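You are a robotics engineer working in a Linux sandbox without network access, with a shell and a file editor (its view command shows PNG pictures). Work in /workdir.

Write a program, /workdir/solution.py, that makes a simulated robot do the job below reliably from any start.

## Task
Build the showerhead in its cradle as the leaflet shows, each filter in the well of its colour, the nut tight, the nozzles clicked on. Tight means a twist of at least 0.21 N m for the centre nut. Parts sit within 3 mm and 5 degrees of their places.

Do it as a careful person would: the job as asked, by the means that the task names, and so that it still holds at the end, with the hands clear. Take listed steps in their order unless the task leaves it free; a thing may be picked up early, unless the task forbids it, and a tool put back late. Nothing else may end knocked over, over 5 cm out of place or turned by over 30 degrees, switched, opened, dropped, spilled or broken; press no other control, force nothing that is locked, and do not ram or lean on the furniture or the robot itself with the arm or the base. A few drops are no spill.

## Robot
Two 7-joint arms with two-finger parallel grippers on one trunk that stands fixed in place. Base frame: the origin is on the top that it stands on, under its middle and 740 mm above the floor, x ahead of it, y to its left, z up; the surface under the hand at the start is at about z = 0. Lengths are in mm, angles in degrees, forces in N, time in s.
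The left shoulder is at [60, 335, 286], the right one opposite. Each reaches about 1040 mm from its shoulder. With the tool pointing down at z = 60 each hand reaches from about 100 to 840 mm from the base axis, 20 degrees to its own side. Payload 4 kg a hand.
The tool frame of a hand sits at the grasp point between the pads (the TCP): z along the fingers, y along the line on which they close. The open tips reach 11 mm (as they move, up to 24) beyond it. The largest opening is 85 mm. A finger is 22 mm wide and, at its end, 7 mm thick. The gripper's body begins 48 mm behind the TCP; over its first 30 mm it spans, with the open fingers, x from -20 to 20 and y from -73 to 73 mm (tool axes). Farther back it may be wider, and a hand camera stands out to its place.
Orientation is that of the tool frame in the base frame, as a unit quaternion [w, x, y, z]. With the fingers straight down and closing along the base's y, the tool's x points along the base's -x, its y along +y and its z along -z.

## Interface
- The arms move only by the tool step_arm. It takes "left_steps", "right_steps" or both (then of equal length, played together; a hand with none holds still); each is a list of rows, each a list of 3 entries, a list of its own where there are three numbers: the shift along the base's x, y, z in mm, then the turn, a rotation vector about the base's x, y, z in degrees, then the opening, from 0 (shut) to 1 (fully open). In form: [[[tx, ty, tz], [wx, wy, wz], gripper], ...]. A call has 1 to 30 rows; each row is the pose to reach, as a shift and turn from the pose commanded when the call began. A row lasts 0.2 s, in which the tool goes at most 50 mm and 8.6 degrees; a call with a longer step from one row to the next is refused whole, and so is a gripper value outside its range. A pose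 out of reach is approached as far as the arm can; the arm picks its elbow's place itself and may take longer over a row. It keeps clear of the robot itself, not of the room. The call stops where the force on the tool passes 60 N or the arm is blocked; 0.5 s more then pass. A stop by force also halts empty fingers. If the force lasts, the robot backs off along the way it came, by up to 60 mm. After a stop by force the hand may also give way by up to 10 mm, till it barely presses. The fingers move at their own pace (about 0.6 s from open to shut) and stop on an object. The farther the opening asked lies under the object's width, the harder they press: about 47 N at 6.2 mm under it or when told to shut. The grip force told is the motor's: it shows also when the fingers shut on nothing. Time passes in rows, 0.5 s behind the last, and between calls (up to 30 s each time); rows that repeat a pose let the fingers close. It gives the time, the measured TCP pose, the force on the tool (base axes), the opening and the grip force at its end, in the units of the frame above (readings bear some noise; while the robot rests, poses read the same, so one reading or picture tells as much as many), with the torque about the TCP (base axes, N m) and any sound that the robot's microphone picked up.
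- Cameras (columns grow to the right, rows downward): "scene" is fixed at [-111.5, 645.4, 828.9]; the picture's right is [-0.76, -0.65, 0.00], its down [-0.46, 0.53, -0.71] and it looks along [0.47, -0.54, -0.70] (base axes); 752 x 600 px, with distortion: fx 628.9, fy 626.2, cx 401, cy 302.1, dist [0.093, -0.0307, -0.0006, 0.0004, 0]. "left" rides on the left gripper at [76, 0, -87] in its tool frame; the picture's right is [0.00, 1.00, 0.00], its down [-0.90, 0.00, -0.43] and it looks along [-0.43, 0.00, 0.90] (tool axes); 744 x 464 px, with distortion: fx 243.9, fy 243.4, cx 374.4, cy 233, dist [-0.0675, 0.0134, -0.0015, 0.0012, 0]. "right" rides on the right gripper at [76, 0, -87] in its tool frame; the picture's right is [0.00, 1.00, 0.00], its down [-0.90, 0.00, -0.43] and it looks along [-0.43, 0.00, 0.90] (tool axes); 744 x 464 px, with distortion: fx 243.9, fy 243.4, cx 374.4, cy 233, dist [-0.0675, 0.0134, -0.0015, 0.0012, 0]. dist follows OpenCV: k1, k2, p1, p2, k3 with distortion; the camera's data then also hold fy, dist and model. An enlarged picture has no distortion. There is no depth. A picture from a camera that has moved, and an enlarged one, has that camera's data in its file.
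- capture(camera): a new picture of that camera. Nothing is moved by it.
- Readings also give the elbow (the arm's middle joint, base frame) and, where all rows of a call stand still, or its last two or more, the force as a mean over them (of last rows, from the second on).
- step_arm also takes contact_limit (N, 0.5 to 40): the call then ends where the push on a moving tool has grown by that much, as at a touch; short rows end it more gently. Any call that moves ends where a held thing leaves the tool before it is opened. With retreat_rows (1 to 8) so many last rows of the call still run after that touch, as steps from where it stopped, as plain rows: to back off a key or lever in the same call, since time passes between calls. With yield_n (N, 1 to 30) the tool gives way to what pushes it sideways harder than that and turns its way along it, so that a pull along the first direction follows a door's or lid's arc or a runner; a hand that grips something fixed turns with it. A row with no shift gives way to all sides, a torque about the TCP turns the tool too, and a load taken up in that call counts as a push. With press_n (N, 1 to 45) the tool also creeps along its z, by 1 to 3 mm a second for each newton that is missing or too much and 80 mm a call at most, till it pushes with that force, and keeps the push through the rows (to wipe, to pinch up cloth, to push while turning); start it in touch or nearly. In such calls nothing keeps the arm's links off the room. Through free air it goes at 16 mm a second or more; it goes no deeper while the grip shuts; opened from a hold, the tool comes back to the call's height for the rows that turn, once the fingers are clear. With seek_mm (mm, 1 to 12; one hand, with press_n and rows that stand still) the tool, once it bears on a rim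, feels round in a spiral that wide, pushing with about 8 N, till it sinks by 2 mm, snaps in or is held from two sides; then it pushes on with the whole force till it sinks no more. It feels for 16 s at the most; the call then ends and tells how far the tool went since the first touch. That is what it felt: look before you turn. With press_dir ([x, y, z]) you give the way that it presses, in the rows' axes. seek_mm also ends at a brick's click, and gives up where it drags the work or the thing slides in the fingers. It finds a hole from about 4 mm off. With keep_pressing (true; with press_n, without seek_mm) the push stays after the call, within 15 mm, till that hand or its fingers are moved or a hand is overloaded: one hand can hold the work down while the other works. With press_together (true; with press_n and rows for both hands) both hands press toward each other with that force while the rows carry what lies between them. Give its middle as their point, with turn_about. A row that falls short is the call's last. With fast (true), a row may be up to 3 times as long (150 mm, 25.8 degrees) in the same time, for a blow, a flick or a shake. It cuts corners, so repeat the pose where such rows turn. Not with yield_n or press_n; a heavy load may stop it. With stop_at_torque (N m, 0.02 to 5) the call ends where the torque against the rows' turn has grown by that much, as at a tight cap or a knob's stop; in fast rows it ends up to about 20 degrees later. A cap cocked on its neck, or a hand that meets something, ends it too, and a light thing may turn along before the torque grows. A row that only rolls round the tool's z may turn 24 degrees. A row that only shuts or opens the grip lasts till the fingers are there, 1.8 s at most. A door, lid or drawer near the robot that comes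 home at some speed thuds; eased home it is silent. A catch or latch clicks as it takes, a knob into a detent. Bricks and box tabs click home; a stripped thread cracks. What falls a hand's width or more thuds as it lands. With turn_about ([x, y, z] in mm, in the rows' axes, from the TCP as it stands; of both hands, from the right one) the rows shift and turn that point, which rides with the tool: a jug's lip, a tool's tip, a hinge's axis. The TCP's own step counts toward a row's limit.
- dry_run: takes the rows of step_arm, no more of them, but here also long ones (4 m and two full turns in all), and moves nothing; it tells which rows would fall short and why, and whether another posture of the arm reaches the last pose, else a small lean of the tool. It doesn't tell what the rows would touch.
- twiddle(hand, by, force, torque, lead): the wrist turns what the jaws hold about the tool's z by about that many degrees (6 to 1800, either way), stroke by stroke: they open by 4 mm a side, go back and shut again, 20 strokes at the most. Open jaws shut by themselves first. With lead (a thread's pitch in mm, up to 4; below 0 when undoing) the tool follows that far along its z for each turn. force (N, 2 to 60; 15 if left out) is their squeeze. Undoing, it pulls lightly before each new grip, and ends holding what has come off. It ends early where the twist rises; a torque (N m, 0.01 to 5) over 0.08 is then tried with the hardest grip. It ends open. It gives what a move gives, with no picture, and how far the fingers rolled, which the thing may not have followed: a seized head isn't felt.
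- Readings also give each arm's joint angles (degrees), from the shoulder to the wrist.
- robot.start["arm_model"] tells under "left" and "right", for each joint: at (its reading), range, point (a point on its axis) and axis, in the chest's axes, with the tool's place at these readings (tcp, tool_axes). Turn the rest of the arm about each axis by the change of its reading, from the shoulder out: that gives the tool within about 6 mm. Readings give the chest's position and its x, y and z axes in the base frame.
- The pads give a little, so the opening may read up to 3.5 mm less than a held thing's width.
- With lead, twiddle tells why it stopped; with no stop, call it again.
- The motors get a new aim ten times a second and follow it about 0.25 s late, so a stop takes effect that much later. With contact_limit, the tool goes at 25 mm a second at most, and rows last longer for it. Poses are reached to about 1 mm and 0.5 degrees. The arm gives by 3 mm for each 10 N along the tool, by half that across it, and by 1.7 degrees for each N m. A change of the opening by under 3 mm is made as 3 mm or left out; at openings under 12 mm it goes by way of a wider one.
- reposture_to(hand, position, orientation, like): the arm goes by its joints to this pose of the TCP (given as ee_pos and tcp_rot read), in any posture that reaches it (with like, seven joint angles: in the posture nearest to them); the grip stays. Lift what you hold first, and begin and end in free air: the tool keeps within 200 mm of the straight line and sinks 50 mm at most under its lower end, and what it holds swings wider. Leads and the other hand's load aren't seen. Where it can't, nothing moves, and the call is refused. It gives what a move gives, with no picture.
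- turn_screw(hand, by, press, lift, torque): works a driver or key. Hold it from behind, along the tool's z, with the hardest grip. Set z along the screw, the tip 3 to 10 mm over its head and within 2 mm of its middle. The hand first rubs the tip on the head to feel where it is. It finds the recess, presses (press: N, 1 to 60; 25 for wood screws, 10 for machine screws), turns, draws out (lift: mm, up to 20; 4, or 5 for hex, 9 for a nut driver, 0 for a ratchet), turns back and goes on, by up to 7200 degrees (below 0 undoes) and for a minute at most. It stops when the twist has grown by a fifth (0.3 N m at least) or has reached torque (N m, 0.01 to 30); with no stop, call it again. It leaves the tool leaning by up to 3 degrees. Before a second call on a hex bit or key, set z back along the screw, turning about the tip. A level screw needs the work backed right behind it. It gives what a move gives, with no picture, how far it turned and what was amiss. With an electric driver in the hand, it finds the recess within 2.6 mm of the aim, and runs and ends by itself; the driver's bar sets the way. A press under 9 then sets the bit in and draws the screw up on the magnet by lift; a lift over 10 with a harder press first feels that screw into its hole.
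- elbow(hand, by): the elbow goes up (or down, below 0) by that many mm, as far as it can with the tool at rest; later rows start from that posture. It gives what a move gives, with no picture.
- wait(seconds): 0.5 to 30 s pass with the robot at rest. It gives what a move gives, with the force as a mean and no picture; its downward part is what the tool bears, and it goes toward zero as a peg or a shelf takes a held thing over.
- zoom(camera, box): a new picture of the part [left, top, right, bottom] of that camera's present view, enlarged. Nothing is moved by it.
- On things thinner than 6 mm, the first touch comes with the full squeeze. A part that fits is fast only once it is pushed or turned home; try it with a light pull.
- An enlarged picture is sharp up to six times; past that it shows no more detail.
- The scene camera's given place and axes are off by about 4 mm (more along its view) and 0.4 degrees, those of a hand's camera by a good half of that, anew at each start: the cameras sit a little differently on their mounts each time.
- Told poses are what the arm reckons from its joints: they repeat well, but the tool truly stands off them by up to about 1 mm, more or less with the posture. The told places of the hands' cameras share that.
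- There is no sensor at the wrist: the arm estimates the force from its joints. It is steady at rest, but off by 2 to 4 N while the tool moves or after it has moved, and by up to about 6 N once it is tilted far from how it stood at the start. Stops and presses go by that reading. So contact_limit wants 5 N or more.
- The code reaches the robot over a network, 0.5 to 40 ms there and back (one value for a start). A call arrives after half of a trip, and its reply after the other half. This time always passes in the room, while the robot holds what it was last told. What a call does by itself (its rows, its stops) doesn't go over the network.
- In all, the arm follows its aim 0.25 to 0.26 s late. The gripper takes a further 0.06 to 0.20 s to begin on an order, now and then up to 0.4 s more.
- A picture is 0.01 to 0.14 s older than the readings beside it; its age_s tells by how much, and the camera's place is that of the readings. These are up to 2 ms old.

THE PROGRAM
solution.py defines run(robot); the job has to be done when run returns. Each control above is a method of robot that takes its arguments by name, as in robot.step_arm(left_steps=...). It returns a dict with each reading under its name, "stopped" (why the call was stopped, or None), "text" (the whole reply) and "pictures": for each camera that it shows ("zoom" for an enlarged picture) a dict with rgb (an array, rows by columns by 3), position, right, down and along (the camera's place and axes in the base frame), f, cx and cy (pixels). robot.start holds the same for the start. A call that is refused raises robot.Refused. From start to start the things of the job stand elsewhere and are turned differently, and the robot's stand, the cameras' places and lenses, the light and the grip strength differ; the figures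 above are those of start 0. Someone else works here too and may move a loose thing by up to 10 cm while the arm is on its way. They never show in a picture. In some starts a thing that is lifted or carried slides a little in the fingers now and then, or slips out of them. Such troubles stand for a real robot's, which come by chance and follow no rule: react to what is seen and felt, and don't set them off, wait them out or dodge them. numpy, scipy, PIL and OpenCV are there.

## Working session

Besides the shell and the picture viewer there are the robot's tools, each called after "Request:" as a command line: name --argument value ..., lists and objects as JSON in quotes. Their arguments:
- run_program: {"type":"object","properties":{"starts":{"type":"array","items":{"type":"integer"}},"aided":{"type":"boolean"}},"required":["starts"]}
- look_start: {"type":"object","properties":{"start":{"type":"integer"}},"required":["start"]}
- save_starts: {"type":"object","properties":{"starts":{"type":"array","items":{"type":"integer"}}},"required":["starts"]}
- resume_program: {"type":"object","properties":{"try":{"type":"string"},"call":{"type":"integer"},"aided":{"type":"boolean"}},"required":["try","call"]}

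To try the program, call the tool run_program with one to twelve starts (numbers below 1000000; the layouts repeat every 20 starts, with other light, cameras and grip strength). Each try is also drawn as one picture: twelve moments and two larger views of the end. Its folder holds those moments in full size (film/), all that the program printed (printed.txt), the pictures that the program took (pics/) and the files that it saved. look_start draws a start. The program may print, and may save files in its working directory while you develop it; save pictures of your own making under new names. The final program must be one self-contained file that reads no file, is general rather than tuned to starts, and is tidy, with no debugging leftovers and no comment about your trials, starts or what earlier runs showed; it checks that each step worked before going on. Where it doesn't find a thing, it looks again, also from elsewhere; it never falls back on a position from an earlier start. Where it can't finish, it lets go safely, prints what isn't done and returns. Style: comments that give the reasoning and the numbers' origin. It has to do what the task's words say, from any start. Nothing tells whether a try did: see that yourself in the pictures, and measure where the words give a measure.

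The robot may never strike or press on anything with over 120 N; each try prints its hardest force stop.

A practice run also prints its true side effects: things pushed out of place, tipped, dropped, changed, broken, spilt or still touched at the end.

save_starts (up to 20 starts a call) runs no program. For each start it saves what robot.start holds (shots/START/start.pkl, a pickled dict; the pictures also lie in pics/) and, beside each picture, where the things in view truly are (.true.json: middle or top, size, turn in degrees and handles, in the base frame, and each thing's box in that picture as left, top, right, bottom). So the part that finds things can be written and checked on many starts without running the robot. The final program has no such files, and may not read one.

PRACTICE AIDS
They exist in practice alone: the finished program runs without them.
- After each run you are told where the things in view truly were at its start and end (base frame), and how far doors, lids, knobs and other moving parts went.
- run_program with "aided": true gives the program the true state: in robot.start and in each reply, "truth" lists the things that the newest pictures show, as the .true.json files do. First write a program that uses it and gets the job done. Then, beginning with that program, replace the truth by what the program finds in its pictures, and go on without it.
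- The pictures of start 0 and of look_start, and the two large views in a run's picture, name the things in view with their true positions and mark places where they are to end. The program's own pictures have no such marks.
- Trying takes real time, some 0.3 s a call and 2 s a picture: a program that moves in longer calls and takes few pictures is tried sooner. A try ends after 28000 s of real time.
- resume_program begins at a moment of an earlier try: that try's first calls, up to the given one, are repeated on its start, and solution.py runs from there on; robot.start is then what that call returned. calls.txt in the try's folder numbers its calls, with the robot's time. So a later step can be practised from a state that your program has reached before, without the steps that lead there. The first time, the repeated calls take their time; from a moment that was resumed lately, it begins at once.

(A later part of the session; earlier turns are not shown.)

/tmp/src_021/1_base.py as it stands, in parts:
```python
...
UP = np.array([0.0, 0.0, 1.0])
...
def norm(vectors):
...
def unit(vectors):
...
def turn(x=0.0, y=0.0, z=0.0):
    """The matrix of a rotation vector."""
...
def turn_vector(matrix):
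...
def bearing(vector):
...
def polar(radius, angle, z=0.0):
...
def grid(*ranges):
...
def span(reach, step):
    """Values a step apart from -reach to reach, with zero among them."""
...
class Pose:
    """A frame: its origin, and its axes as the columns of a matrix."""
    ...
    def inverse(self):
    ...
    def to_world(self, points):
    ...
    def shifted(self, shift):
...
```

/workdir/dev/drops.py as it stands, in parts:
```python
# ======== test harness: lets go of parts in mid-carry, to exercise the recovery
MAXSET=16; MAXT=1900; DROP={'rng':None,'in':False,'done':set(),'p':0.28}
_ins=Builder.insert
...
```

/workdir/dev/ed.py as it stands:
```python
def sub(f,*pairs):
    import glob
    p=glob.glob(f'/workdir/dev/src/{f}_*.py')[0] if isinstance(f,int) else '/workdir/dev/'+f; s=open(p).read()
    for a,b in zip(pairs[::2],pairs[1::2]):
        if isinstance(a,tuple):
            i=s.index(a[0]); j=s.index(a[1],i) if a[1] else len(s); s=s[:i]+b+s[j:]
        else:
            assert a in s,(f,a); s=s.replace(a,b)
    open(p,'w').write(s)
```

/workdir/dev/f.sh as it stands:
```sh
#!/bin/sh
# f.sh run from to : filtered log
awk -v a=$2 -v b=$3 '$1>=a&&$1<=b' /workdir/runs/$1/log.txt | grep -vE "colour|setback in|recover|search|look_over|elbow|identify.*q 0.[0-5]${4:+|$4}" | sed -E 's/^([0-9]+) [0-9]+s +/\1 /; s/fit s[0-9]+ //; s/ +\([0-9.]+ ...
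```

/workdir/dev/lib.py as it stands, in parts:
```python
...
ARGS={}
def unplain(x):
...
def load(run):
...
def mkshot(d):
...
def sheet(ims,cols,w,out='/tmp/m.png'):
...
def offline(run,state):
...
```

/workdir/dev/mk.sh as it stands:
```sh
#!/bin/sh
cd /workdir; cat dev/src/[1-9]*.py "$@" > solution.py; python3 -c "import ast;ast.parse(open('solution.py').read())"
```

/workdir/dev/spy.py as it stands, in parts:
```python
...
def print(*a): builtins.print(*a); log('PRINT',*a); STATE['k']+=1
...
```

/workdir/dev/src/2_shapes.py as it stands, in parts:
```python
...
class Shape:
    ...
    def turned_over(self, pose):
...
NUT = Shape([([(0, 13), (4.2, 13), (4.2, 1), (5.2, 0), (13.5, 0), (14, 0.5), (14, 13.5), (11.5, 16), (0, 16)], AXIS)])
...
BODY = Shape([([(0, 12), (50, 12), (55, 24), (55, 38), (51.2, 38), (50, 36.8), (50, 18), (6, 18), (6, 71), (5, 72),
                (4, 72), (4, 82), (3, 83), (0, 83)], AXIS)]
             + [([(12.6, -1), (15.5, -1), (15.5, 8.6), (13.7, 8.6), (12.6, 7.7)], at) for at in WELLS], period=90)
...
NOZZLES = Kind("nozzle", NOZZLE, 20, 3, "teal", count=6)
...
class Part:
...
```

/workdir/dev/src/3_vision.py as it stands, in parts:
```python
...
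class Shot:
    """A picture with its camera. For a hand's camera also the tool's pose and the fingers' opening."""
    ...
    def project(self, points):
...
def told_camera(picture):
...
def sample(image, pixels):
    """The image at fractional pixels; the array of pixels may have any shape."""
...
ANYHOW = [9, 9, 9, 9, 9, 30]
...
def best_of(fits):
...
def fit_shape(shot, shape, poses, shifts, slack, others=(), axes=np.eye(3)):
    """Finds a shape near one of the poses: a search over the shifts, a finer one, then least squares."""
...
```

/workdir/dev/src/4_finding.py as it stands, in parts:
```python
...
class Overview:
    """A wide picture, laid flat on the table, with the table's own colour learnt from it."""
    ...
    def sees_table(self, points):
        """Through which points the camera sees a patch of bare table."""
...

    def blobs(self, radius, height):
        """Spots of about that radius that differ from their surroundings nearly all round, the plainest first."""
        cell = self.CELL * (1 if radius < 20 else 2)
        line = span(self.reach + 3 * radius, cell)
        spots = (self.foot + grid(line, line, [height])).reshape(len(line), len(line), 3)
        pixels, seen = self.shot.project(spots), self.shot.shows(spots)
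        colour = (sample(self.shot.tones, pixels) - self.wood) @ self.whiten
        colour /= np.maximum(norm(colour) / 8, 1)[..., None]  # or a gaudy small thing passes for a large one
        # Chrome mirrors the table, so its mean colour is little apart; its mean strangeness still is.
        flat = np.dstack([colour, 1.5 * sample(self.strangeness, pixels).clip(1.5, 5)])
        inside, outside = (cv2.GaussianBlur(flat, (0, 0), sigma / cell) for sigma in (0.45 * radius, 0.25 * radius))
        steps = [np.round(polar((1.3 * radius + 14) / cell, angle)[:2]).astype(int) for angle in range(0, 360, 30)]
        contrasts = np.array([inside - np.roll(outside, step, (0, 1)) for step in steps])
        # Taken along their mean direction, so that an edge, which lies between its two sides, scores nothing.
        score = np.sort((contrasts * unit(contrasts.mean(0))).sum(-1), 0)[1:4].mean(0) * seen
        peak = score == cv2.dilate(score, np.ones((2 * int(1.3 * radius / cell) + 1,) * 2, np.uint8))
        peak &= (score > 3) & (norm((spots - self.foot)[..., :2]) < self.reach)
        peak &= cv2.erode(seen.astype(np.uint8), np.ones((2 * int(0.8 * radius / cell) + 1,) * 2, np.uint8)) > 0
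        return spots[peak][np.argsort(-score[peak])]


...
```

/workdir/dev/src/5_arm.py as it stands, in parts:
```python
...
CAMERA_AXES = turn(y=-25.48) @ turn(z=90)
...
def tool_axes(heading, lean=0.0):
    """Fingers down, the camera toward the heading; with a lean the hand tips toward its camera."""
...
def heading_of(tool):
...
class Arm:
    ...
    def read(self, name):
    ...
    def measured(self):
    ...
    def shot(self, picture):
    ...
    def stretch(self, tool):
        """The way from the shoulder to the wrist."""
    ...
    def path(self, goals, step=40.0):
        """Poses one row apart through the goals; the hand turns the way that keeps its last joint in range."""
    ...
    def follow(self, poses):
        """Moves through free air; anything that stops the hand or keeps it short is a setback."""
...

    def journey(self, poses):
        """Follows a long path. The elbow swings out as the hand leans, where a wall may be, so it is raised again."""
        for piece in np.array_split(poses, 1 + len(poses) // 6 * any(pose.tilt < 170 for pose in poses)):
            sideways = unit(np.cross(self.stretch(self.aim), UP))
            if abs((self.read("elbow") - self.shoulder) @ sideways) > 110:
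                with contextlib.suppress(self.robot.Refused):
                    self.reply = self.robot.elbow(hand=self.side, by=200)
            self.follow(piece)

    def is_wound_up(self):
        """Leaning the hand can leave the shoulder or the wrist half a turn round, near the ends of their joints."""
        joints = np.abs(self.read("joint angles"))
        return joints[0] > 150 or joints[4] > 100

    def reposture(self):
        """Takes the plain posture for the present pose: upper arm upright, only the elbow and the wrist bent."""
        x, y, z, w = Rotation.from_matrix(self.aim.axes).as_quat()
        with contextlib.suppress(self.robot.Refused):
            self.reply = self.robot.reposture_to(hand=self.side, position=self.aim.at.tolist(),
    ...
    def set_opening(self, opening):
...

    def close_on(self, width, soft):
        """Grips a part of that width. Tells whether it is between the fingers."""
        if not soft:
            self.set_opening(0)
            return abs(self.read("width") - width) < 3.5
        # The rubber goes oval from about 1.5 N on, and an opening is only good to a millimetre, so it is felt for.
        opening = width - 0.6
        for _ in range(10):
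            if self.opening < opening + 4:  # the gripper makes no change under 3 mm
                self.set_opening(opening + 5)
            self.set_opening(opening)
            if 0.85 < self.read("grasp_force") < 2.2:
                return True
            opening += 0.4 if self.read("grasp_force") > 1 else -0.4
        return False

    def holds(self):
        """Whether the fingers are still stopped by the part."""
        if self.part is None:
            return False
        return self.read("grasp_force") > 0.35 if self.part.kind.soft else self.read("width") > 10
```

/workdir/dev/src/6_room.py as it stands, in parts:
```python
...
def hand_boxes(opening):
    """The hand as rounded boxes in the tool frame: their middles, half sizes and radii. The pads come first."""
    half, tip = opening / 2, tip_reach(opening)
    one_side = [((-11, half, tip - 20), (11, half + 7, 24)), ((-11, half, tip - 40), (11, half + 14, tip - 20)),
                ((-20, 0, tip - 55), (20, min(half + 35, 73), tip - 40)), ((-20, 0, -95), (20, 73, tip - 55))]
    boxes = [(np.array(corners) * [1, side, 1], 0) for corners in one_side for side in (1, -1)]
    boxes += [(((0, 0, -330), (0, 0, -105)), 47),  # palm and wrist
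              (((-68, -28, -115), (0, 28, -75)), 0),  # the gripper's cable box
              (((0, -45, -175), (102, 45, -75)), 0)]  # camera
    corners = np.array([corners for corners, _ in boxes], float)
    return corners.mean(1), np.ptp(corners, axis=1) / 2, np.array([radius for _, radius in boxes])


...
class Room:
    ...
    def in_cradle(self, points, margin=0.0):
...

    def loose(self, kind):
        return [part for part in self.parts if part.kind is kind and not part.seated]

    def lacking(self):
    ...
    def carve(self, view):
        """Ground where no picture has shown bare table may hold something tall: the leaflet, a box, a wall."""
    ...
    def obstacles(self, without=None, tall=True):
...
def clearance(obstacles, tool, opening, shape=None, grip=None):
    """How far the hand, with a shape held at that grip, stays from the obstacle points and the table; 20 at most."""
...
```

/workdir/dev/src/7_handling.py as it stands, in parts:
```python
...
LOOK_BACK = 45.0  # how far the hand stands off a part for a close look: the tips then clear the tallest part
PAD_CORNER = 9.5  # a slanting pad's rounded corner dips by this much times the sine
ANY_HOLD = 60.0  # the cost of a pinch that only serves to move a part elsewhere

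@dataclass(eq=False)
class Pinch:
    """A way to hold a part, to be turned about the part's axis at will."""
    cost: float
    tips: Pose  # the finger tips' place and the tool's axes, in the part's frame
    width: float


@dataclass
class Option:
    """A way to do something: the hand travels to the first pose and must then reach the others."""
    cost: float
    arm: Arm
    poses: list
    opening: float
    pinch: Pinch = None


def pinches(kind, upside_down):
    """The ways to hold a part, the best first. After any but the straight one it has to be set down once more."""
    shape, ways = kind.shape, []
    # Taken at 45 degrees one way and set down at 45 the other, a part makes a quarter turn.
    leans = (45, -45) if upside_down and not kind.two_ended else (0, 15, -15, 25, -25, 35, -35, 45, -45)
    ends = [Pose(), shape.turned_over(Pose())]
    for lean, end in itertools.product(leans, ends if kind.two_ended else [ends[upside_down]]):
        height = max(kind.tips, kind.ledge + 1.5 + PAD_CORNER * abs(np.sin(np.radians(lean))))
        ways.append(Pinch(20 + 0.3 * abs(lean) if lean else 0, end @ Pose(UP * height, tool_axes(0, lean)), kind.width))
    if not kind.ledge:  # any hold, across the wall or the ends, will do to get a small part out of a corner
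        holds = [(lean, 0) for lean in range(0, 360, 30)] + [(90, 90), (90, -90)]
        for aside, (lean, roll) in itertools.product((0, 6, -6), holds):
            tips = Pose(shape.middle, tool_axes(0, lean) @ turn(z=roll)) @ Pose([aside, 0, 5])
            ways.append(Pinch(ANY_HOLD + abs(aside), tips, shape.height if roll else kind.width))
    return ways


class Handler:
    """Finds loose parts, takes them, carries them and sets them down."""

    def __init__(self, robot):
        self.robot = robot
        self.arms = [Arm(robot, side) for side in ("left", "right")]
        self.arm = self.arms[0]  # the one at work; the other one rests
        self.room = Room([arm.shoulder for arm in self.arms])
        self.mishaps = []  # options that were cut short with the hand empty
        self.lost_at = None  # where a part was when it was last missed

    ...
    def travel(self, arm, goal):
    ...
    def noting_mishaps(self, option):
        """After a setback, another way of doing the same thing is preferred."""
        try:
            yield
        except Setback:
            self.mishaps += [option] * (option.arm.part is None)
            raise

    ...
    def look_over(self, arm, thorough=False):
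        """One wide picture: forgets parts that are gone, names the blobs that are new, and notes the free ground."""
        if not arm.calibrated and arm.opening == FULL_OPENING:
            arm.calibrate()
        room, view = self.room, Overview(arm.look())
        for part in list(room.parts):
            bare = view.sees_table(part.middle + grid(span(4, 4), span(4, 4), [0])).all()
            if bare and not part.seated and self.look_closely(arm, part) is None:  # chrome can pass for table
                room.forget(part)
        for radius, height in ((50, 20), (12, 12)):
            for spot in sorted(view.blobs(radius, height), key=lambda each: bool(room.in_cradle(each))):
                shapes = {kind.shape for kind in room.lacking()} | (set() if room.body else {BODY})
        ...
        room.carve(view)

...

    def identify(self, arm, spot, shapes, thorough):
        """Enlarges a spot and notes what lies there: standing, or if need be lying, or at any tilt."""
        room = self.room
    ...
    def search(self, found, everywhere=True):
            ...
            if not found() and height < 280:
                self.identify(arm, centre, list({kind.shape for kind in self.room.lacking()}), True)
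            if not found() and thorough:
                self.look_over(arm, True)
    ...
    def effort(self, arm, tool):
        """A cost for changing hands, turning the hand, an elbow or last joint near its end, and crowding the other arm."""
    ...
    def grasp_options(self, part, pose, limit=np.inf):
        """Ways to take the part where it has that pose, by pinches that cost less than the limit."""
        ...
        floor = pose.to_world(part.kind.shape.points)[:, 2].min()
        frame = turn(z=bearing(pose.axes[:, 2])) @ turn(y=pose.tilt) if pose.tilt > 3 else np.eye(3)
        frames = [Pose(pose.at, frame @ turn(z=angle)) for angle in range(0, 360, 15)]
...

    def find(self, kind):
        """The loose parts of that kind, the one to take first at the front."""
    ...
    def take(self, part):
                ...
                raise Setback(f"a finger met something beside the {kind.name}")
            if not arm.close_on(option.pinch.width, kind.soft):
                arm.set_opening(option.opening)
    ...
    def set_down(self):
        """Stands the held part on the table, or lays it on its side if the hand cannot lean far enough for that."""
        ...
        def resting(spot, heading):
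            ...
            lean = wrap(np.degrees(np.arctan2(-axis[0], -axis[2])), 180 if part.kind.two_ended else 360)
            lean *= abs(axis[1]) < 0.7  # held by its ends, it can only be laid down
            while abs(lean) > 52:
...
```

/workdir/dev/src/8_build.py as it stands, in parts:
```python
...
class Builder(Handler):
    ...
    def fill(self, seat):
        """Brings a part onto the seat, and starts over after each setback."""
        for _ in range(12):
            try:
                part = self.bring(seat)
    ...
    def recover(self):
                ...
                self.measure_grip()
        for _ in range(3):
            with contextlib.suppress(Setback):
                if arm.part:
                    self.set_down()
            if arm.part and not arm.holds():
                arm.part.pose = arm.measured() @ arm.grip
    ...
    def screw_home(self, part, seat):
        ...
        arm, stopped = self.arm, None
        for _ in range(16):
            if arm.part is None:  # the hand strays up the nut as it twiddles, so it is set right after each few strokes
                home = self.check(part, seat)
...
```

```bash
cd /workdir/dev; grep -E "identify NUT \[ ?(29|30|31|32)[0-9.]* +[0-9]+\." ../runs/029_start283/log.txt | sed -E 's/ +/ /g' | cut -c1-100 | head; n=$(grep "free spot on the table; try" ../runs/029_start280/log.txt | cut -d' ' -f1); ./f.sh 029_start280 $((n-14)) $((n+12)) 'identify' | head -14; grep -E "^(21[0-9]|22[0-4]) capture" ../runs/029_start294/trace.txt; ls ../runs/029_start294/pics | head -4; ls ../runs/029_start294/pics | wc -l; grep -E "^4(2[4-9]|3[0-9]) " ../runs/029_start283/trace.txt | cut -c1-60; cat see.py
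```

```text
677 1346s fit s0677 identify NUT [326.9 11.4 83.3] tilt 89.7 yaw 65.8 q 0.46 (9.3s)
691 1416s fit s0691 identify NUT [326. 11.1 92. ] tilt 126.9 yaw 163.5 q 0.44 (8.4s)
792 1715s fit s0792 identify NUT [319.7 5.6 60.2] tilt 145.6 yaw -78.5 q 0.22 (8.9s)
512 HEARD snap
513 press 6 calls; off goal [-0. -0.1 3.1] peak [0.3, 3.2, 15.4]
515 check NOZZLE [288.7 17.2 62.2] tilt 0.1 yaw 43.3 q 0.84
515 fill nozzle
515 take nozzle
518 chose it left cost 31.1 pinch 24 tilt 14 head 0 open 38 [93. 74. 27.] failed 0
519 look_closely NOZZLE [86.2 72.9 -0.4] tilt 0.1 yaw -1.1 q 0.90
519 look_closely NOZZLE [86. 72.9 12.9] tilt 179.9 yaw -7.2 q 0.52
521 touch 10 [92.0, 72.9, 27.1] 38.0
523 insert nozzle
523 set_down
523 PRINT nozzle: no hand can get to a free spot on the table
525 measure_grip NOZZLE [96.6 72.9 40.8] tilt 0.3 yaw -1.3 q 0.82 grip [ 1.1 0. 28.3] swing -14.7
525 set_down
212 capture {'camera': 'right'} -> 
217 capture {'camera': 'left'} -> 
220 capture {'camera': 'left'} -> 
223 capture {'camera': 'left'} -> 
000_left.json
000_left.png
000_right.json
000_right.png
396
424 step_arm {'right_steps': (2, [0.0, 0.0, 0.0], [0.0, 0.0,
425 step_arm {'right_steps': (3, [0.0, 0.0, 30.0], [0.0, 0.0
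426 dry_run {'right_steps': (5, [-28.5, -28.2, 37.6], [-0.0,
427 step_arm {'right_steps': (5, [-28.5, -28.2, 37.6], [-0.0
428 capture {'camera': 'right'} -> 
429 zoom {'camera': 'right', 'box': [262, 107, 487, 247]} ->
430 capture {'camera': 'right'} -> 
431 zoom {'camera': 'right', 'box': [310, 189, 434, 267]} ->
432 zoom {'camera': 'right', 'box': [236, 120, 360, 197]} ->
433 zoom {'camera': 'right', 'box': [383, 114, 507, 192]} ->
434 zoom {'camera': 'right', 'box': [373, 31, 523, 124]} -> 
435 zoom {'camera': 'right', 'box': [403, 0, 571, 105]} -> 
436 dry_run {'right_steps': (4, [-60.1, 40.1, 60.0], [0.0, 0
437 step_arm {'right_steps': (4, [-60.1, 40.1, 60.0], [0.0, 
438 capture {'camera': 'right'} -> 
439 zoom {'camera': 'right', 'box': [385, 90, 550, 193]} -> 
# see.py run cols width shot...   (a shot may be run:shot)
exec(open('/workdir/dev/lib.py').read())
C={}; ims=[]
for n in sys.argv[4:]:
    run=sys.argv[1]
    if ':' in n: a,n=n.split(':'); run=run.split('start')[0]+'start'+a
    if run not in C: C[run]=load(run)
    shots,fits=C[run]
    n='s%04d'%int(n); f=max((f for f in fits if f[0]==n),key=lambda f:f[-1])
    ims.append(draw(mkshot(shots[n]),[(globals()[f[2]],Pose(f[3],f[4]))],'%s %s %s %s %.2f'%(run[-3:],n,f[1],f[2],f[5])))
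sheet(ims,int(sys.argv[2]),int(sys.argv[3]))
```

```bash
cd /workdir/dev; sed -n '205,214p' ../runs/029_start294/calls.txt | cut -c1-100; cat > /tmp/a.py <<'E'
exec(open('/workdir/dev/lib.py').read())
def captures(run):
    out=[]
    for f in sorted(glob.glob(f'/workdir/runs/{run}/pics/*_[lr]*.json')):
        d=json.load(open(f)); out.append((f,d))
    return out
c=captures('029_start294'); print(len(c),c[10])
E
python3 /tmp/a.py | cut -c1-700; sed -n '/^class Shot/,/^def sample/p' src/3_vision.py | head -70
```

```text
205 397.4 s zoom
206 411.4 s zoom
207 422.5 s zoom
208 436.2 s zoom
209 448.9 s zoom
210 464.2 s dry_run
211 466.1 s step_arm
212 466.1 s capture
213 466.8 s dry_run
214 469.5 s step_arm
50 ('/workdir/runs/029_start294/pics/077_right.json', {'position': [234.7, 202.1, 277.1], 'right': [1.0, -0.0017, -0.003], 'down': [-0.0002, -0.9021, 0.4315], 'along': [-0.0035, -0.4315, -0.9021], 'f': 243.9, 'cx': 374.4, 'cy': 233.0, 'fy': 243.4, 'dist': [-0.0675, 0.0134, -0.0015, 0.0012, 0], 'model': 'radial', 'age_s': 0.095})
class Shot:
    """A picture with its camera. For a hand's camera also the tool's pose and the fingers' opening."""

    def __init__(self, picture, correction=Pose(), tool=None, opening=85.0):
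        self.rgb = np.ascontiguousarray(picture["rgb"][..., :3], np.uint8)
        self.camera = told_camera(picture) @ correction
        self.focal = np.array([picture["f"], picture.get("fy", picture["f"])], float)
        self.centre = np.array([picture["cx"], picture["cy"]], float)
        self.distortion = picture.get("dist")
        self.size = np.array(self.rgb.shape[1::-1])
        self.tool, self.opening = tool, opening
        # In logarithms a contrast is the same in light and shade; the 25 keeps the grain of black down.
        self.tones = np.log(self.rgb.astype(np.float32) + 25)
        self._blurred = {}

    def project(self, points):
        local = self.camera.to_local(points)
        flat = local[..., :2] / np.maximum(local[..., 2:], 1.0)
        if self.distortion is not None:
            k1, k2, p1, p2, k3 = self.distortion
            x, y = flat[..., 0].clip(-3, 3), flat[..., 1].clip(-3, 3)
            r2 = x * x + y * y
            radial = 1 + r2 * (k1 + r2 * (k2 + r2 * k3))
            flat = np.stack([x * radial + 2 * p1 * x * y + p2 * (r2 + 2 * x * x),
                             y * radial + 2 * p2 * x * y + p1 * (r2 + 2 * y * y)], -1)
        return flat * self.focal + self.centre

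    def scale(self, point):
        """Pixels for a millimetre at that point."""
        return self.focal[0] / max(self.camera.to_local(point)[2], 20.0)

    def blurred(self, sigma):
        sigma = round(float(sigma), 1)
        if sigma not in self._blurred:
            self._blurred[sigma] = cv2.GaussianBlur(self.tones, (0, 0), sigma)
        return self._blurred[sigma]

    def shows(self, points):
        """Which points lie in the frame and not behind the camera's own gripper."""
        pixels = self.project(points)
        seen = ((pixels > 3) & (pixels < self.size - 4)).all(-1)
        if self.tool is None:
            return seen
        eye, local = self.tool.to_local(self.camera.at), self.tool.to_local(points)
        half, tip = self.opening / 2, tip_reach(self.opening)
        # Where the line of sight crosses planes of the tool's x, it must miss pads, links and palm.
        for x in (28.0, 19.0, 11.0, 0.0, -11.0):
            share = (eye[0] - x) / np.maximum(eye[0] - local[..., 0], 1e-6)
            y = abs(eye[1] + share * (local[..., 1] - eye[1]))
            z = eye[2] + share * (local[..., 2] - eye[2])
            blocked = z < -53
            if abs(x) < 20:
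                blocked |= (z < tip - 34) & (y > np.interp(z, [-70, tip - 44], [5, half - 2]))
            if abs(x) < 12:
                blocked |= (z < tip + 0.5) & (y > half - 0.4) & (y < half + 15)
            seen &= ~(blocked & (share < 1))
        return seen

    def normals(self, points, tangents):
        """The pixels of edge points, and the unit vectors across the edges there."""
        pixels = self.project(points)
        along = unit(self.project(points + 0.01 * tangents) - pixels)
        return pixels, along[..., ::-1] * [1, -1]


def told_camera(picture):
    axes = np.stack([picture["right"], picture["down"], picture["along"]], 1)
    return Pose(picture["position"], Rotation.from_matrix(axes).as_matrix())
```

```bash
cd /workdir/dev; cat >> lib.py <<'E'
def captures(run):
    out=[]
    for f in sorted(glob.glob(f'/workdir/runs/{run}/pics/*_[lr]*.json')):
        d=json.load(open(f)); d['rgb']=cv2.imread(f[:-4]+'png')[...,::-1]
        tool=told_camera(d)@Pose([76,0,-87],CAMERA_AXES).inverse(); s=Shot(d,Pose(),tool); s.name=f.split('/')[-1][:-5]; out.append(s)
    return out
E
cat > /tmp/a.py <<'E'
exec(open('/workdir/dev/lib.py').read())
ims=[]
for run,p,tools in (('029_start294',[445,-44,12],[(342,50,190),(342,-28,280),(562,28,280)]),('029_start283',[308,22,75],[(None,0,190),(None,0,250),(342,-28,280)])):
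    C=captures(run); p=np.array(p,float)
    for t in tools:
        ss=[s for s in C if abs(s.tool.at[2]-t[2])<3 and (norm(s.tool.at-t)<5 if t[0] else norm((s.tool.at-p)[:2])<120)]
        if not ss: continue
        s=ss[-1]; v=Overview(s); B=v.blobs(12,12); im=s.rgb.copy()
        for u in s.project(B): cv2.circle(im,tuple(int(x) for x in u),2,(255,0,0),-1)
        u=s.project(p).astype(int); x0,y0=np.clip(u-[80,50],0,s.size-[160,100])
        print(run,s.name,len(B),'nearest blob px',norm(s.project(B)-u).min().round(1))
        ims.append(cv2.resize(im[y0:y0+100,x0:x0+160],(480,300),interpolation=cv2.INTER_CUBIC))
sheet(ims,3,400)
E
python3 /tmp/a.py
```

```text
029_start294 223_right 10 nearest blob px 14.5
029_start294 318_right 14 nearest blob px 21.7
029_start294 355_left 19 nearest blob px 18.4
029_start283 480_right 9 nearest blob px 32.1
029_start283 596_right 12 nearest blob px 30.9
029_start283 834_right 10 nearest blob px 27.1
```

View /tmp/m.png

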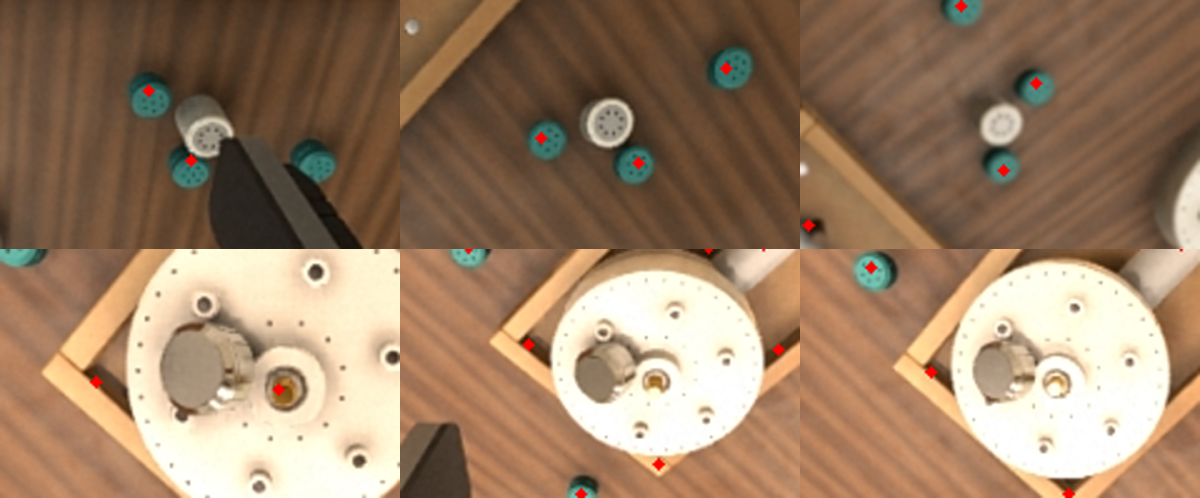

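```bash
cd /workdir/dev; sed -n '/^def best_shifts/,/^def fit_pads/p' src/3_vision.py; grep -E "^(429|439) .*identify" ../runs/029_start283/log.txt | cut -c1-110; grep -E "^(424|425) " ../runs/029_start283/trace.txt | cut -c1-160; cat > /tmp/a.py <<'E'
exec(open('/workdir/dev/lib.py').read())
run='029_start283'; shots,fits=load(run)
for name in ('s0429','s0439'):
    i=[k for k,f in enumerate(fits) if f[0]==name][-1]; s=mkshot(shots[name]); a=unplain(ARGS[run,i][1]); print(a[1:5])
    P=[Pose([308,22,75],turn(z=w)@turn(y=t))@Pose(-NUT.middle) for t in (0,8,16,24) for w in range(0,360,30)]
    f=best_of(fit_shape(s,NUT,[p],grid(span(4,1),span(4,1),span(4,2)),ANYHOW,a[-1]) for p in P)
    print(f.pose.to_world(NUT.middle),f.pose.tilt,bearing(f.pose.axes[:,2]),f.quality, 'off sight',norm(np.cross(f.pose.to_world(NUT.middle)-a[2],unit(a[2]-s.camera.at))))
E
python3 /tmp/a.py
```

```text
def best_shifts(shot, shape, poses, shifts, grain, others=()):
    """Each pose at the best of the shifts, which lie about grain mm apart; the best pose first."""
    ranked = []
    for pose in poses:
        points, tangents = visible_edges(shot, shape, pose, False, others)
        if len(points) < 30:
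            ranked.append((-1.0, pose))
            continue
        thin = slice(None, None, len(points) // 250 + 1)
        sigma = max(1.0, 0.55 * grain * shot.scale(poses[0].at))
        scores = edge_scores(shot, pose.to_world(points[thin]), tangents[thin] @ pose.axes.T, shifts, sigma)
        ranked.append((scores.max(), pose.shifted(shifts[scores.argmax()])))
    return [pose for _, pose in sorted(ranked, key=lambda entry: -entry[0])]


def best_spin(shot, shape, pose, reach, others):
    """Turns a shape about its own axis until its marks fall on spots darker than their surroundings."""
    poses = [pose @ Pose(axes=turn(z=angle)) for angle in span(min(reach, shape.period / 2), 0.5)]
    marks, scale = np.array([candidate.to_world(shape.marks) for candidate in poses]), shot.scale(pose.at)
    darkness = sample(shot.blurred(2 * scale) - shot.blurred(0.5 * scale), shot.project(marks)).sum(-1)
    return poses[(darkness.clip(0, 1) * in_sight(shot, marks, others)).sum(1).argmax()]


def fit_shape(shot, shape, poses, shifts, slack, others=(), axes=np.eye(3)):
    """Finds a shape near one of the poses: a search over the shifts, a finer one, then least squares."""
    pose = best_shifts(shot, shape, poses, shifts @ axes.T, 1.2, others)[0]
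    sight = unit(pose.to_world(shape.middle) - shot.camera.at)
    sideways = unit(np.cross(sight, shot.camera.axes[:, 1]))
    fine = grid(span(1.2, 0.3), span(1.2, 0.3)) @ [sideways, np.cross(sight, sideways)]
    for with_marks in (False, True):
        if with_marks and len(shape.marks):
            pose = best_spin(shot, shape, pose, slack[5], others)
        points, tangents = visible_edges(shot, shape, pose, with_marks, others)
        if len(points) < 30:
            return Fit(pose, 0.0)
        # A little nearer or farther, one edge of a chamfer passes for the other, so several distances are tried.
        fits, scale = [], shot.scale(pose.at)
        for nudges in (fine + depth * sight for depth in span(min(slack[2], 3), 1.5)):
            scores = edge_scores(shot, pose.to_world(points), tangents @ pose.axes.T, nudges, max(1.0, 0.17 * scale))
            start = pose.shifted(nudges[scores.argmax()])
            fits.append(settle(shot, points, tangents, start, shape.middle, slack, 0.55 * scale, axes))
        pose = best_of(fits).pose
    return best_of(fits)


def pad_edges(opening):
    """Straight edges of the two open pads in the tool frame: 22 mm wide, 37 mm long, 1.9 mm of rubber on 5 of metal."""
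    face, tip = opening / 2, tip_reach(opening) + 0.15
    root = tip - 37
    lines = [((-10.8, face, root + 3), (-10.8, face, tip - 6)), ((-6, face, tip), (6, face, tip)),
             ((10.65, face + 1.87, root + 3), (10.65, face + 1.87, tip - 6)),
             ((10.65, face + 6.95, root + 3), (10.65, face + 6.95, tip - 6)),
             ((10.65, face + 2.6, root), (10.65, face + 6.2, root))]
    lines = [np.array(line) * [1, side, 1] for line in lines for side in (1, -1)]
    return (np.concatenate([np.linspace(a, b, 16) for a, b in lines]),
            np.concatenate([np.tile(unit(b - a), (16, 1)) for a, b in lines]))


def fit_pads(shot):
429 796s  fit s0429 identify NUT [306.  -15.6  36. ] tilt 0.0 yaw 0.0 q 0.00  (8.4s)
439 850s  fit s0439 identify NUT [338.9 -41.7  80.1] tilt 114.5 yaw -72.2 q 0.36  (9.0s)
424 step_arm {'right_steps': (2, [0.0, 0.0, 0.0], [0.0, 0.0, 0.0], 0.0)} -> 792.9 [321.0, -0.6, 122.0] [1.6, 0.0, -0.3] 0.0 38.3 [44.8, 28.9, -9.3, 107.0, 6.3, 
425 step_arm {'right_steps': (3, [0.0, 0.0, 30.0], [0.0, 0.0, 0.0], 0.0)} -> 794.0 [320.9, -0.3, 152.8] [1.7, -0.2, -2.4] 0.0 38.3 [44.4, 25.9, -9.8, 104.8, 5.5
[set(), array([320.87887604,  -0.22010612, 133.57615981]), range(0, 181, 18), array([ 0, 18, 36, 54, 72])]
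[307.4906065   22.24871013  74.95031614] 25.958688542504454 118.08097646687574 0.7703183601180078 off sight 32.36503899899248
[set(), array([320.87887604,  -0.22010612, 133.57615981]), range(0, 181, 18), array([ 0, 18, 36, 54, 72])]
[307.31877051  22.06284451  75.2084301 ] 25.335493010644242 114.8066934572132 0.8821857577945053 off sight 44.61906569613286
```

```bash
cd /workdir/dev; cat > /tmp/p.py <<'E'
exec(open('/workdir/dev/ed.py').read())
sub(4,'''        peak = score == cv2.dilate(score, np.ones((2 * int(1.3 * radius / cell) + 1,) * 2, np.uint8))
        peak &= (score > 3) & (norm((spots - self.foot)[..., :2]) < self.reach)
        peak &= cv2.erode(seen.astype(np.uint8), np.ones((2 * int(0.8 * radius / cell) + 1,) * 2, np.uint8)) > 0
''','''        window = np.ones((2 * int(0.8 * radius / cell) + 1,) * 2, np.uint8)
        peak = (score == cv2.dilate(score, window)) & (cv2.erode(seen.astype(np.uint8), window) > 0)
        peak &= (score > 3) & (norm((spots - self.foot)[..., :2]) < self.reach)
        self.dbg = spots, score
''')
E
python3 /tmp/p.py; cat > /tmp/a.py <<'E'
exec(open('/workdir/dev/lib.py').read())
p=np.array([445,-44,12.])
for s in captures('029_start294'):
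    if int(s.name[:3])>220 and norm((s.camera.at-p)[:2])<300:
        v=Overview(s); B=v.blobs(12,12); sp,sc=v.dbg; i=norm(B-p).argmin()
        around=v.sees_table(np.array([p + polar(36, a) for a in range(0, 360, 15)])).mean()
        print(s.name,len(B),norm(B-p).min().round(1),sc[norm(sp-p)<6].max().round(1),around.round(2))
E
python3 /tmp/a.py
```

```text
221_right 13 11.6 2.9 0.54
223_right 11 11.4 3.3 0.54
235_right 13 39.0 2.7 0.58
237_right 12 38.8 2.6 0.58
250_right 15 1.4 3.6 0.75
255_left 16 23.9 3.2 0.79
258_left 15 184.3 -0.0 0.0
261_left 25 3.8 3.1 0.75
269_right 18 11.6 3.0 0.71
287_right 12 1.0 3.1 0.71
316_right 16 1.3 3.6 0.75
318_right 15 1.5 3.6 0.75
329_left 15 23.8 3.2 0.83
330_left 15 23.1 3.2 0.83
339_left 14 182.7 0.0 0.0
340_left 15 186.4 0.0 0.0
350_left 24 6.2 3.0 0.75
355_left 23 6.2 3.0 0.75
371_right 18 31.1 2.9 0.75
376_right 18 29.0 2.9 0.75
408_right 9 30.9 2.9 0.71
411_right 12 3.5 3.0 0.71
```

```bash
cd /workdir/dev; cat > /tmp/p.py <<'E'
exec(open('/workdir/dev/ed.py').read())
sub(4,'''    def blobs(self, radius, height):
        """Spots of about that radius that differ from their surroundings nearly all round, the plainest first."""
''','''    def falls_on(self, spots, parts):
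        """For which spots the line of sight passes through one of the parts."""
        sights, hit = unit(spots - self.shot.camera.at), np.zeros(spots.shape[:-1], bool)
        for part in parts:
            hit |= norm(np.cross(part.middle - spots, sights)) < part.kind.shape.radius + 3
        return hit

    def blobs(self, radius, height, known):
        """Spots of about that radius that differ from their surroundings nearly all round, the plainest first.

        The known parts are painted out, or they would outshine a pale neighbour.
        """
''','''        flat = np.dstack([colour, 1.5 * sample(self.strangeness, pixels).clip(1.5, 5)])
''','''        flat = np.dstack([colour, 1.5 * (sample(self.strangeness, pixels).clip(1.5, 5) - 1.5)])
        flat[self.falls_on(spots, known)] = 0
''')
sub(7,('        for radius, height in ((50, 20), (12, 12)):','    def identify'),'''        if thorough and room.body and norm((view.foot - room.body.at)[:2]) < 170:
            self.look_into_bowl(arm)
        for radius, height in ((50, 20), (12, 12)):
            for spot in sorted(view.blobs(radius, height, room.loose()), key=lambda each: bool(room.in_cradle(each))):
                shapes = {kind.shape for kind in room.lacking()} | (set() if room.body else {BODY})
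                shapes = [shape for shape in shapes if (shape.radius > 20) == (radius > 20)]
                around = view.sees_table(np.array([spot + polar(2 * radius + 12, way) for way in range(0, 360, 15)]))
                # Table all round tells a part from its drawing on the leaflet.
                likely = thorough if room.in_cradle(spot) else around.mean() > (0.1 if thorough else 0.25)
                known = [part for part in room.parts if not (part.seated and part.kind.ledge)]
                if shapes and likely and not view.falls_on(spot, known):
                    self.identify(arm, spot, shapes, thorough)
        room.carve(view)

    def look_into_bowl(self, arm):
        """Among wells or spigots a fallen part makes no blob, so the whole bowl is gone over, 28 mm at a time."""
        room = self.room
        level = max([27, *(part.pose.at[2] + part.kind.ledge for part in room.parts if part.seated and part.kind.ledge)])
        for spot in room.body.to_world(sorted(grid(span(28, 28), span(28, 28), [level + 10]), key=norm)):
            shapes = [kind.shape for kind in room.lacking() if not kind.ledge]
            if shapes:
                self.identify(arm, spot, set(shapes), True)

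''',
'''                self.identify(arm, centre, list({kind.shape for kind in self.room.lacking()}), True)
''','''                under = np.array([*centre[:2], min(centre[2], 70 if self.room.in_cradle(centre) else 12)])
                self.identify(arm, under, {kind.shape for kind in self.room.lacking()}, True)
''',
'''            self.mishaps += [option] * (option.arm.part is None)
''','''            if option.arm.part is None or option.arm.holds():  # a slip is not the way's fault
                self.mishaps.append(option)
''',
'''  # options that were cut short with the hand empty''','''  # options that were cut short''',
('@dataclass(eq=False)\nclass Pinch','class Handler'),'''@dataclass(eq=False)
class Pinch:
    """Ways to hold a part that differ only by a turn about one axis."""
    cost: float
    tips: list  # poses: the finger tips' place with the tool's axes


@dataclass
class Option:
    """A way to do something: the hand travels to the first pose and must then reach the others."""
    cost: float
    arm: Arm
    poses: list
    opening: float
    pinch: Pinch = None


def pinches(kind, pose):
    """The ways to hold a part that lies so, the best first. After any but the straight one it is set down once more."""
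    shape, upside_down = kind.shape, bool(pose.tilt > 125)
    level = turn(z=bearing(pose.axes[:, 2]) * (pose.tilt > 3))
    own = level @ turn(y=pose.tilt * (pose.tilt > 3))

    def all_round(at, axes, tips):
        return [Pose(at, axes @ turn(z=angle)) @ tips for angle in range(0, 360, 15)]

    # Taken at 45 degrees one way and set down at 45 the other, a part makes a quarter turn.
    leans = (45, -45) if upside_down and not kind.two_ended else (0, 15, -15, 25, -25, 35, -35, 45, -45)
    ends = [Pose(), shape.turned_over(Pose())]
    for lean, end in itertools.product(leans, ends if kind.two_ended else [ends[upside_down]]):
        height = max(kind.tips, kind.ledge + 1.5 + PAD_CORNER * abs(np.sin(np.radians(lean))))
        tips = end @ Pose(UP * height, tool_axes(0, lean))
        yield Pinch(20 + 0.3 * abs(lean) if lean else 0, all_round(pose.at, own, tips))
    if not kind.ledge:  # any hold about its middle will do to get a small part out of a corner
        for aside, lean in itertools.product((0, 6, -6), (0, 15, -15, 30, -30, 45, -45)):
            tips = Pose(axes=tool_axes(0, lean)) @ Pose([aside, 0, 5])
            yield Pinch(ANY_HOLD + abs(aside), all_round(pose.to_world(shape.middle), level, tips))


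def width_across(kind, pose, tool):
    """How wide the part is between the fingers: a disc at its hub, anything else at its widest."""
    return kind.width if kind.ledge else float(np.ptp(pose.to_world(kind.shape.points) @ tool.axes[:, 1]))


''',
('        frame = turn(z=bearing(pose.axes[:, 2])) @','    def find'),'''        for pinch in pinches(part.kind, pose):
            if pinch.cost >= min([limit, *(option.cost + 28 for option in options)]):
                break
            for tips in pinch.tips:
                poses = [tips @ Pose(-UP * (24 + back)) for back in (LOOK_BACK, 0)]
                arms = [arm for arm in self.arms if tips.tilt > 125 and all(map(arm.in_range, poses))]
                if not arms:
                    continue
                # Nothing else may come between the closing fingers: by a spigot they would lift the whole showerhead.
                width = width_across(part.kind, pose, tips)
                closed = min(clearance(obstacles, poses[1], each) for each in {round(width), part.kind.width})
                askew = min(abs(width - size) for size in (part.kind.width, part.kind.shape.height))
                for play in (18, 7):
                    opening = width + play
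                    if closed < -6 or tips.at[2] - abs(tips.axes[2, :2]) @ [PAD_CORNER, opening / 2 + 7] < floor:
                        continue
                    gap = min(closed, *(clearance(obstacles, tool, opening) for tool in poses))
                    tightness = 3 * max(0, 10 - gap) + 20 * max(0, 1.5 - gap) + (18 - play) / 2
                    cost = pinch.cost + tightness + 3 * askew + (180 - tips.tilt) / 10
                    options += [Option(cost + self.effort(arm, poses[1]), arm, poses, opening, pinch)
                                for arm in arms if gap > -6]
                    if gap > 10:
                        break
        return options

''',
'''arm.close_on(option.pinch.width, kind.soft)''','''arm.close_on(kind, width_across(kind, pose, grasp))''',
'''            lean *= abs(axis[1]) < 0.7  # held by its ends, it can only be laid down''','''            lean *= abs(axis[1]) < 0.2  # held askew or by its ends, it can only be laid down''')
sub(6,'''    def loose(self, kind):
        return [part for part in self.parts if part.kind is kind and not part.seated]''','''    def loose(self, kind=None):
        return [part for part in self.parts if kind in (None, part.kind) and not part.seated]''',
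'''((-20, 0, tip - 55), (20, min(half + 35, 73), tip - 40)), ((-20, 0, -95), (20, 73, tip - 55))]''',
'''((-20, 0.7 * half, tip - 60), (20, min(half + 36, 73), tip - 40)), ((-20, 0, -95), (20, 73, tip - 60))]''')
sub(5,('    def close_on','    def holds'),'''    def close_on(self, kind, width):
        """Grips a part that is so wide, or less once the pads have turned it. Tells whether it is between them."""
        if kind.soft:
            self.feel_for(min(width, kind.shape.height))
        else:
            self.set_opening(0)
        least = min(kind.width, kind.shape.height)
        return self.read("grasp_force") > 0.85 and least - 3.5 < self.read("width") < width + 3.5

    def feel_for(self, width):
        """The rubber goes oval from about 1.5 N on, and an opening is only good to a millimetre, so it is tried out."""
        opening = width - 0.6
        for _ in range(14):
            if self.opening < opening + 4:  # the gripper makes no change under 3 mm
                self.set_opening(opening + 5)
            self.set_opening(opening)
            if 0.85 < self.read("grasp_force") < 2.2:
                break
            opening += 0.4 if self.read("grasp_force") > 1 else -0.4

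''',
('    def journey','    def is_wound_up'),'''    def journey(self, poses):
        """Follows a long path. The elbow swings out as the hand leans, where a wall may be, so it is raised again."""
        way = [self.aim, *poses]
        for piece in np.array_split(poses, 1 + len(poses) // 6 * any(pose.tilt < 170 for pose in poses)):
            sideways = unit(np.cross(self.stretch(self.aim), UP))
            if abs((self.read("elbow") - self.shoulder) @ sideways) > 110:
                with contextlib.suppress(self.robot.Refused):
                    self.reply = self.robot.elbow(hand=self.side, by=200)
            try:
                self.follow(piece)
            except Setback:
                if not self.reply["stopped"]:  # where the arm gets no farther, the way it came is the sure way out
                    apart = [self.measured().inverse() @ pose for pose in way]
                    reached = np.argmin([norm(each.at) + 3 * norm(turn_vector(each.axes)) for each in apart])
                    self.follow(self.path([way[reached]]) + way[:reached][::-1])
                raise

''')
sub(8,'''        for _ in range(3):
            with contextlib.suppress(Setback):
                if arm.part:
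                    self.set_down()
''','''        for attempt in range(5):
            with contextlib.suppress(Setback):
                if arm.part and attempt == 2:  # other spots and ways are open from there
                    self.travel(arm, arm.rest.shifted([100, 0, -200]))
                if arm.part:
                    self.set_down()
''')
E
python3 /tmp/p.py; cat > /tmp/a.py <<'E'
exec(open('/workdir/dev/lib.py').read())
p=np.array([445,-44,12.])
K=[Part(NOZZLES,Pose([x,y,0])) for x,y in ((417,-29),(443,-73),(512,-71))]
for s in captures('029_start294'):
    if int(s.name[:3])>220 and norm((s.camera.at-p)[:2])<300:
        v=Overview(s); B=v.blobs(12,12,K); sp,sc=v.dbg
        print(len(B),norm(B-p).min().round(0),sc[norm(sp-p)<6].max().round(1),end=' | ')
print()
def laststate(run): return sorted(int(f.split('state')[1][:-4]) for f in glob.glob(f'/workdir/runs/{run}/state*.pkl'))[-1]
for run,name,pose in (('026_start272','carbon filter',Pose([350.4,-77.3,27.1],turn(z=-159)@turn(y=55))),('029_start272','carbon filter',169),('029_start291','post seal',69),('029_start291','post seal',99),
     ('029_start275','nozzle',364),('029_start283','centre nut',Pose([307.4,22.1,75.1],turn(z=116)@turn(y=25.5))@Pose(-NUT.middle))):
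    b=offline(run,laststate(run)); p=[p for p in b.room.parts if p.kind.name==name and not p.seated][0]
    if isinstance(pose,int): f=max((f for f in load(run)[1] if f[0]=='s%04d'%pose),key=lambda f:f[-1]); pose=Pose(f[3],f[4])
    p.pose=pose; ob=b.room.obstacles(p); t0=time.time(); op=b.grasp_options(p,p.pose); print(run,name,len(op),'%.1fs'%(time.time()-t0),'radial',round(bearing(p.middle-b.room.body.at)))
    for o in sorted(op,key=lambda o:o.cost)[:6:2]: print('  ',o.arm.side,round(o.cost),'pinch',o.pinch.cost,'gap %.1f tilt %d head %d open %d w %.1f'%(min(clearance(ob,t,o.opening) for t in o.poses),180-o.poses[1].tilt,heading_of(o.poses[1]),o.opening,width_across(p.kind,pose,o.poses[1])))
E
python3 /tmp/a.py; sed -i '/self.dbg/d' src/4_finding.py
```

```text
12 1.0 5.7 | 10 2.0 5.7 | 12 5.0 5.5 | 11 4.0 5.6 | 12 4.0 6.8 | 15 4.0 7.0 | 15 184.0 0.0 | 23 9.0 5.5 | 15 3.0 7.0 | 9 4.0 6.7 | 13 4.0 6.7 | 12 4.0 6.7 | 14 4.0 7.1 | 15 4.0 7.3 | 14 183.0 0.0 | 15 186.0 0.0 | 22 9.0 5.3 | 21 9.0 5.4 | 16 3.0 7.0 | 16 3.0 7.0 | 7 5.0 6.7 | 9 4.0 6.6 | 
026_start272 carbon filter 1030 15.4s radial 43
   left 103 pinch 60.0 gap 2.0 tilt 0 head 216 open 35 w 28.0
   right 105 pinch 60.0 gap 2.0 tilt 0 head 35 open 35 w 28.0
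   left 118 pinch 60.0 gap 1.3 tilt 0 head 230 open 37 w 30.7
029_start272 carbon filter 1098 13.7s radial 137
   left 122 pinch 66.0 gap 2.7 tilt 15 head -32 open 38 w 32.0
   right 126 pinch 66.0 gap 2.7 tilt 15 head 147 open 38 w 32.0
   right 126 pinch 66.0 gap 2.7 tilt 15 head -32 open 38 w 32.0
029_start291 post seal 1400 14.5s radial 86
   left 116 pinch 66.0 gap 3.1 tilt 14 head -89 open 49 w 31.5
   right 118 pinch 66.0 gap 3.1 tilt 15 head 90 open 49 w 31.5
   right 122 pinch 66.0 gap 3.1 tilt 14 head -89 open 49 w 31.5
029_start291 post seal 1370 14.7s radial 94
   left 123 pinch 66.0 gap 2.4 tilt 14 head -89 open 49 w 31.7
   right 126 pinch 66.0 gap 2.4 tilt 15 head 90 open 49 w 31.7
   left 128 pinch 66.0 gap 3.5 tilt 14 head -89 open 38 w 31.7
029_start275 nozzle 1566 14.9s radial -110
   right 84 pinch 33.5 gap 0.9 tilt 45 head 75 open 27 w 20.0
   left 87 pinch 33.5 gap 0.9 tilt 45 head 255 open 27 w 20.0
   right 89 pinch 30.5 gap 0.5 tilt 35 head 75 open 38 w 20.0
029_start283 centre nut 1976 16.2s radial 121
   right 48 pinch 30.5 gap 5.8 tilt 9 head 116 open 45 w 28.0
   right 49 pinch 30.5 gap 5.8 tilt 9 head -64 open 45 w 28.0
   left 50 pinch 30.5 gap 5.8 tilt 9 head -64 open 45 w 28.0
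```

```bash
cd /workdir/dev; python3 - <<'E'
exec(open('/workdir/dev/ed.py').read())
sub(8,'''        for _ in range(12):
            try:''','''        for _ in range(16):
            try:''')
sub('drops.py','MAXSET=16; MAXT=1900','MAXSET=22; MAXT=2600')
E
./mk.sh dev/spy.py dev/drops.py; python3 undefined.py | grep -iv "unused\|long" | head; grep -n "accounts_for\|pinch.width" src/*
```

```text
(no output)
```

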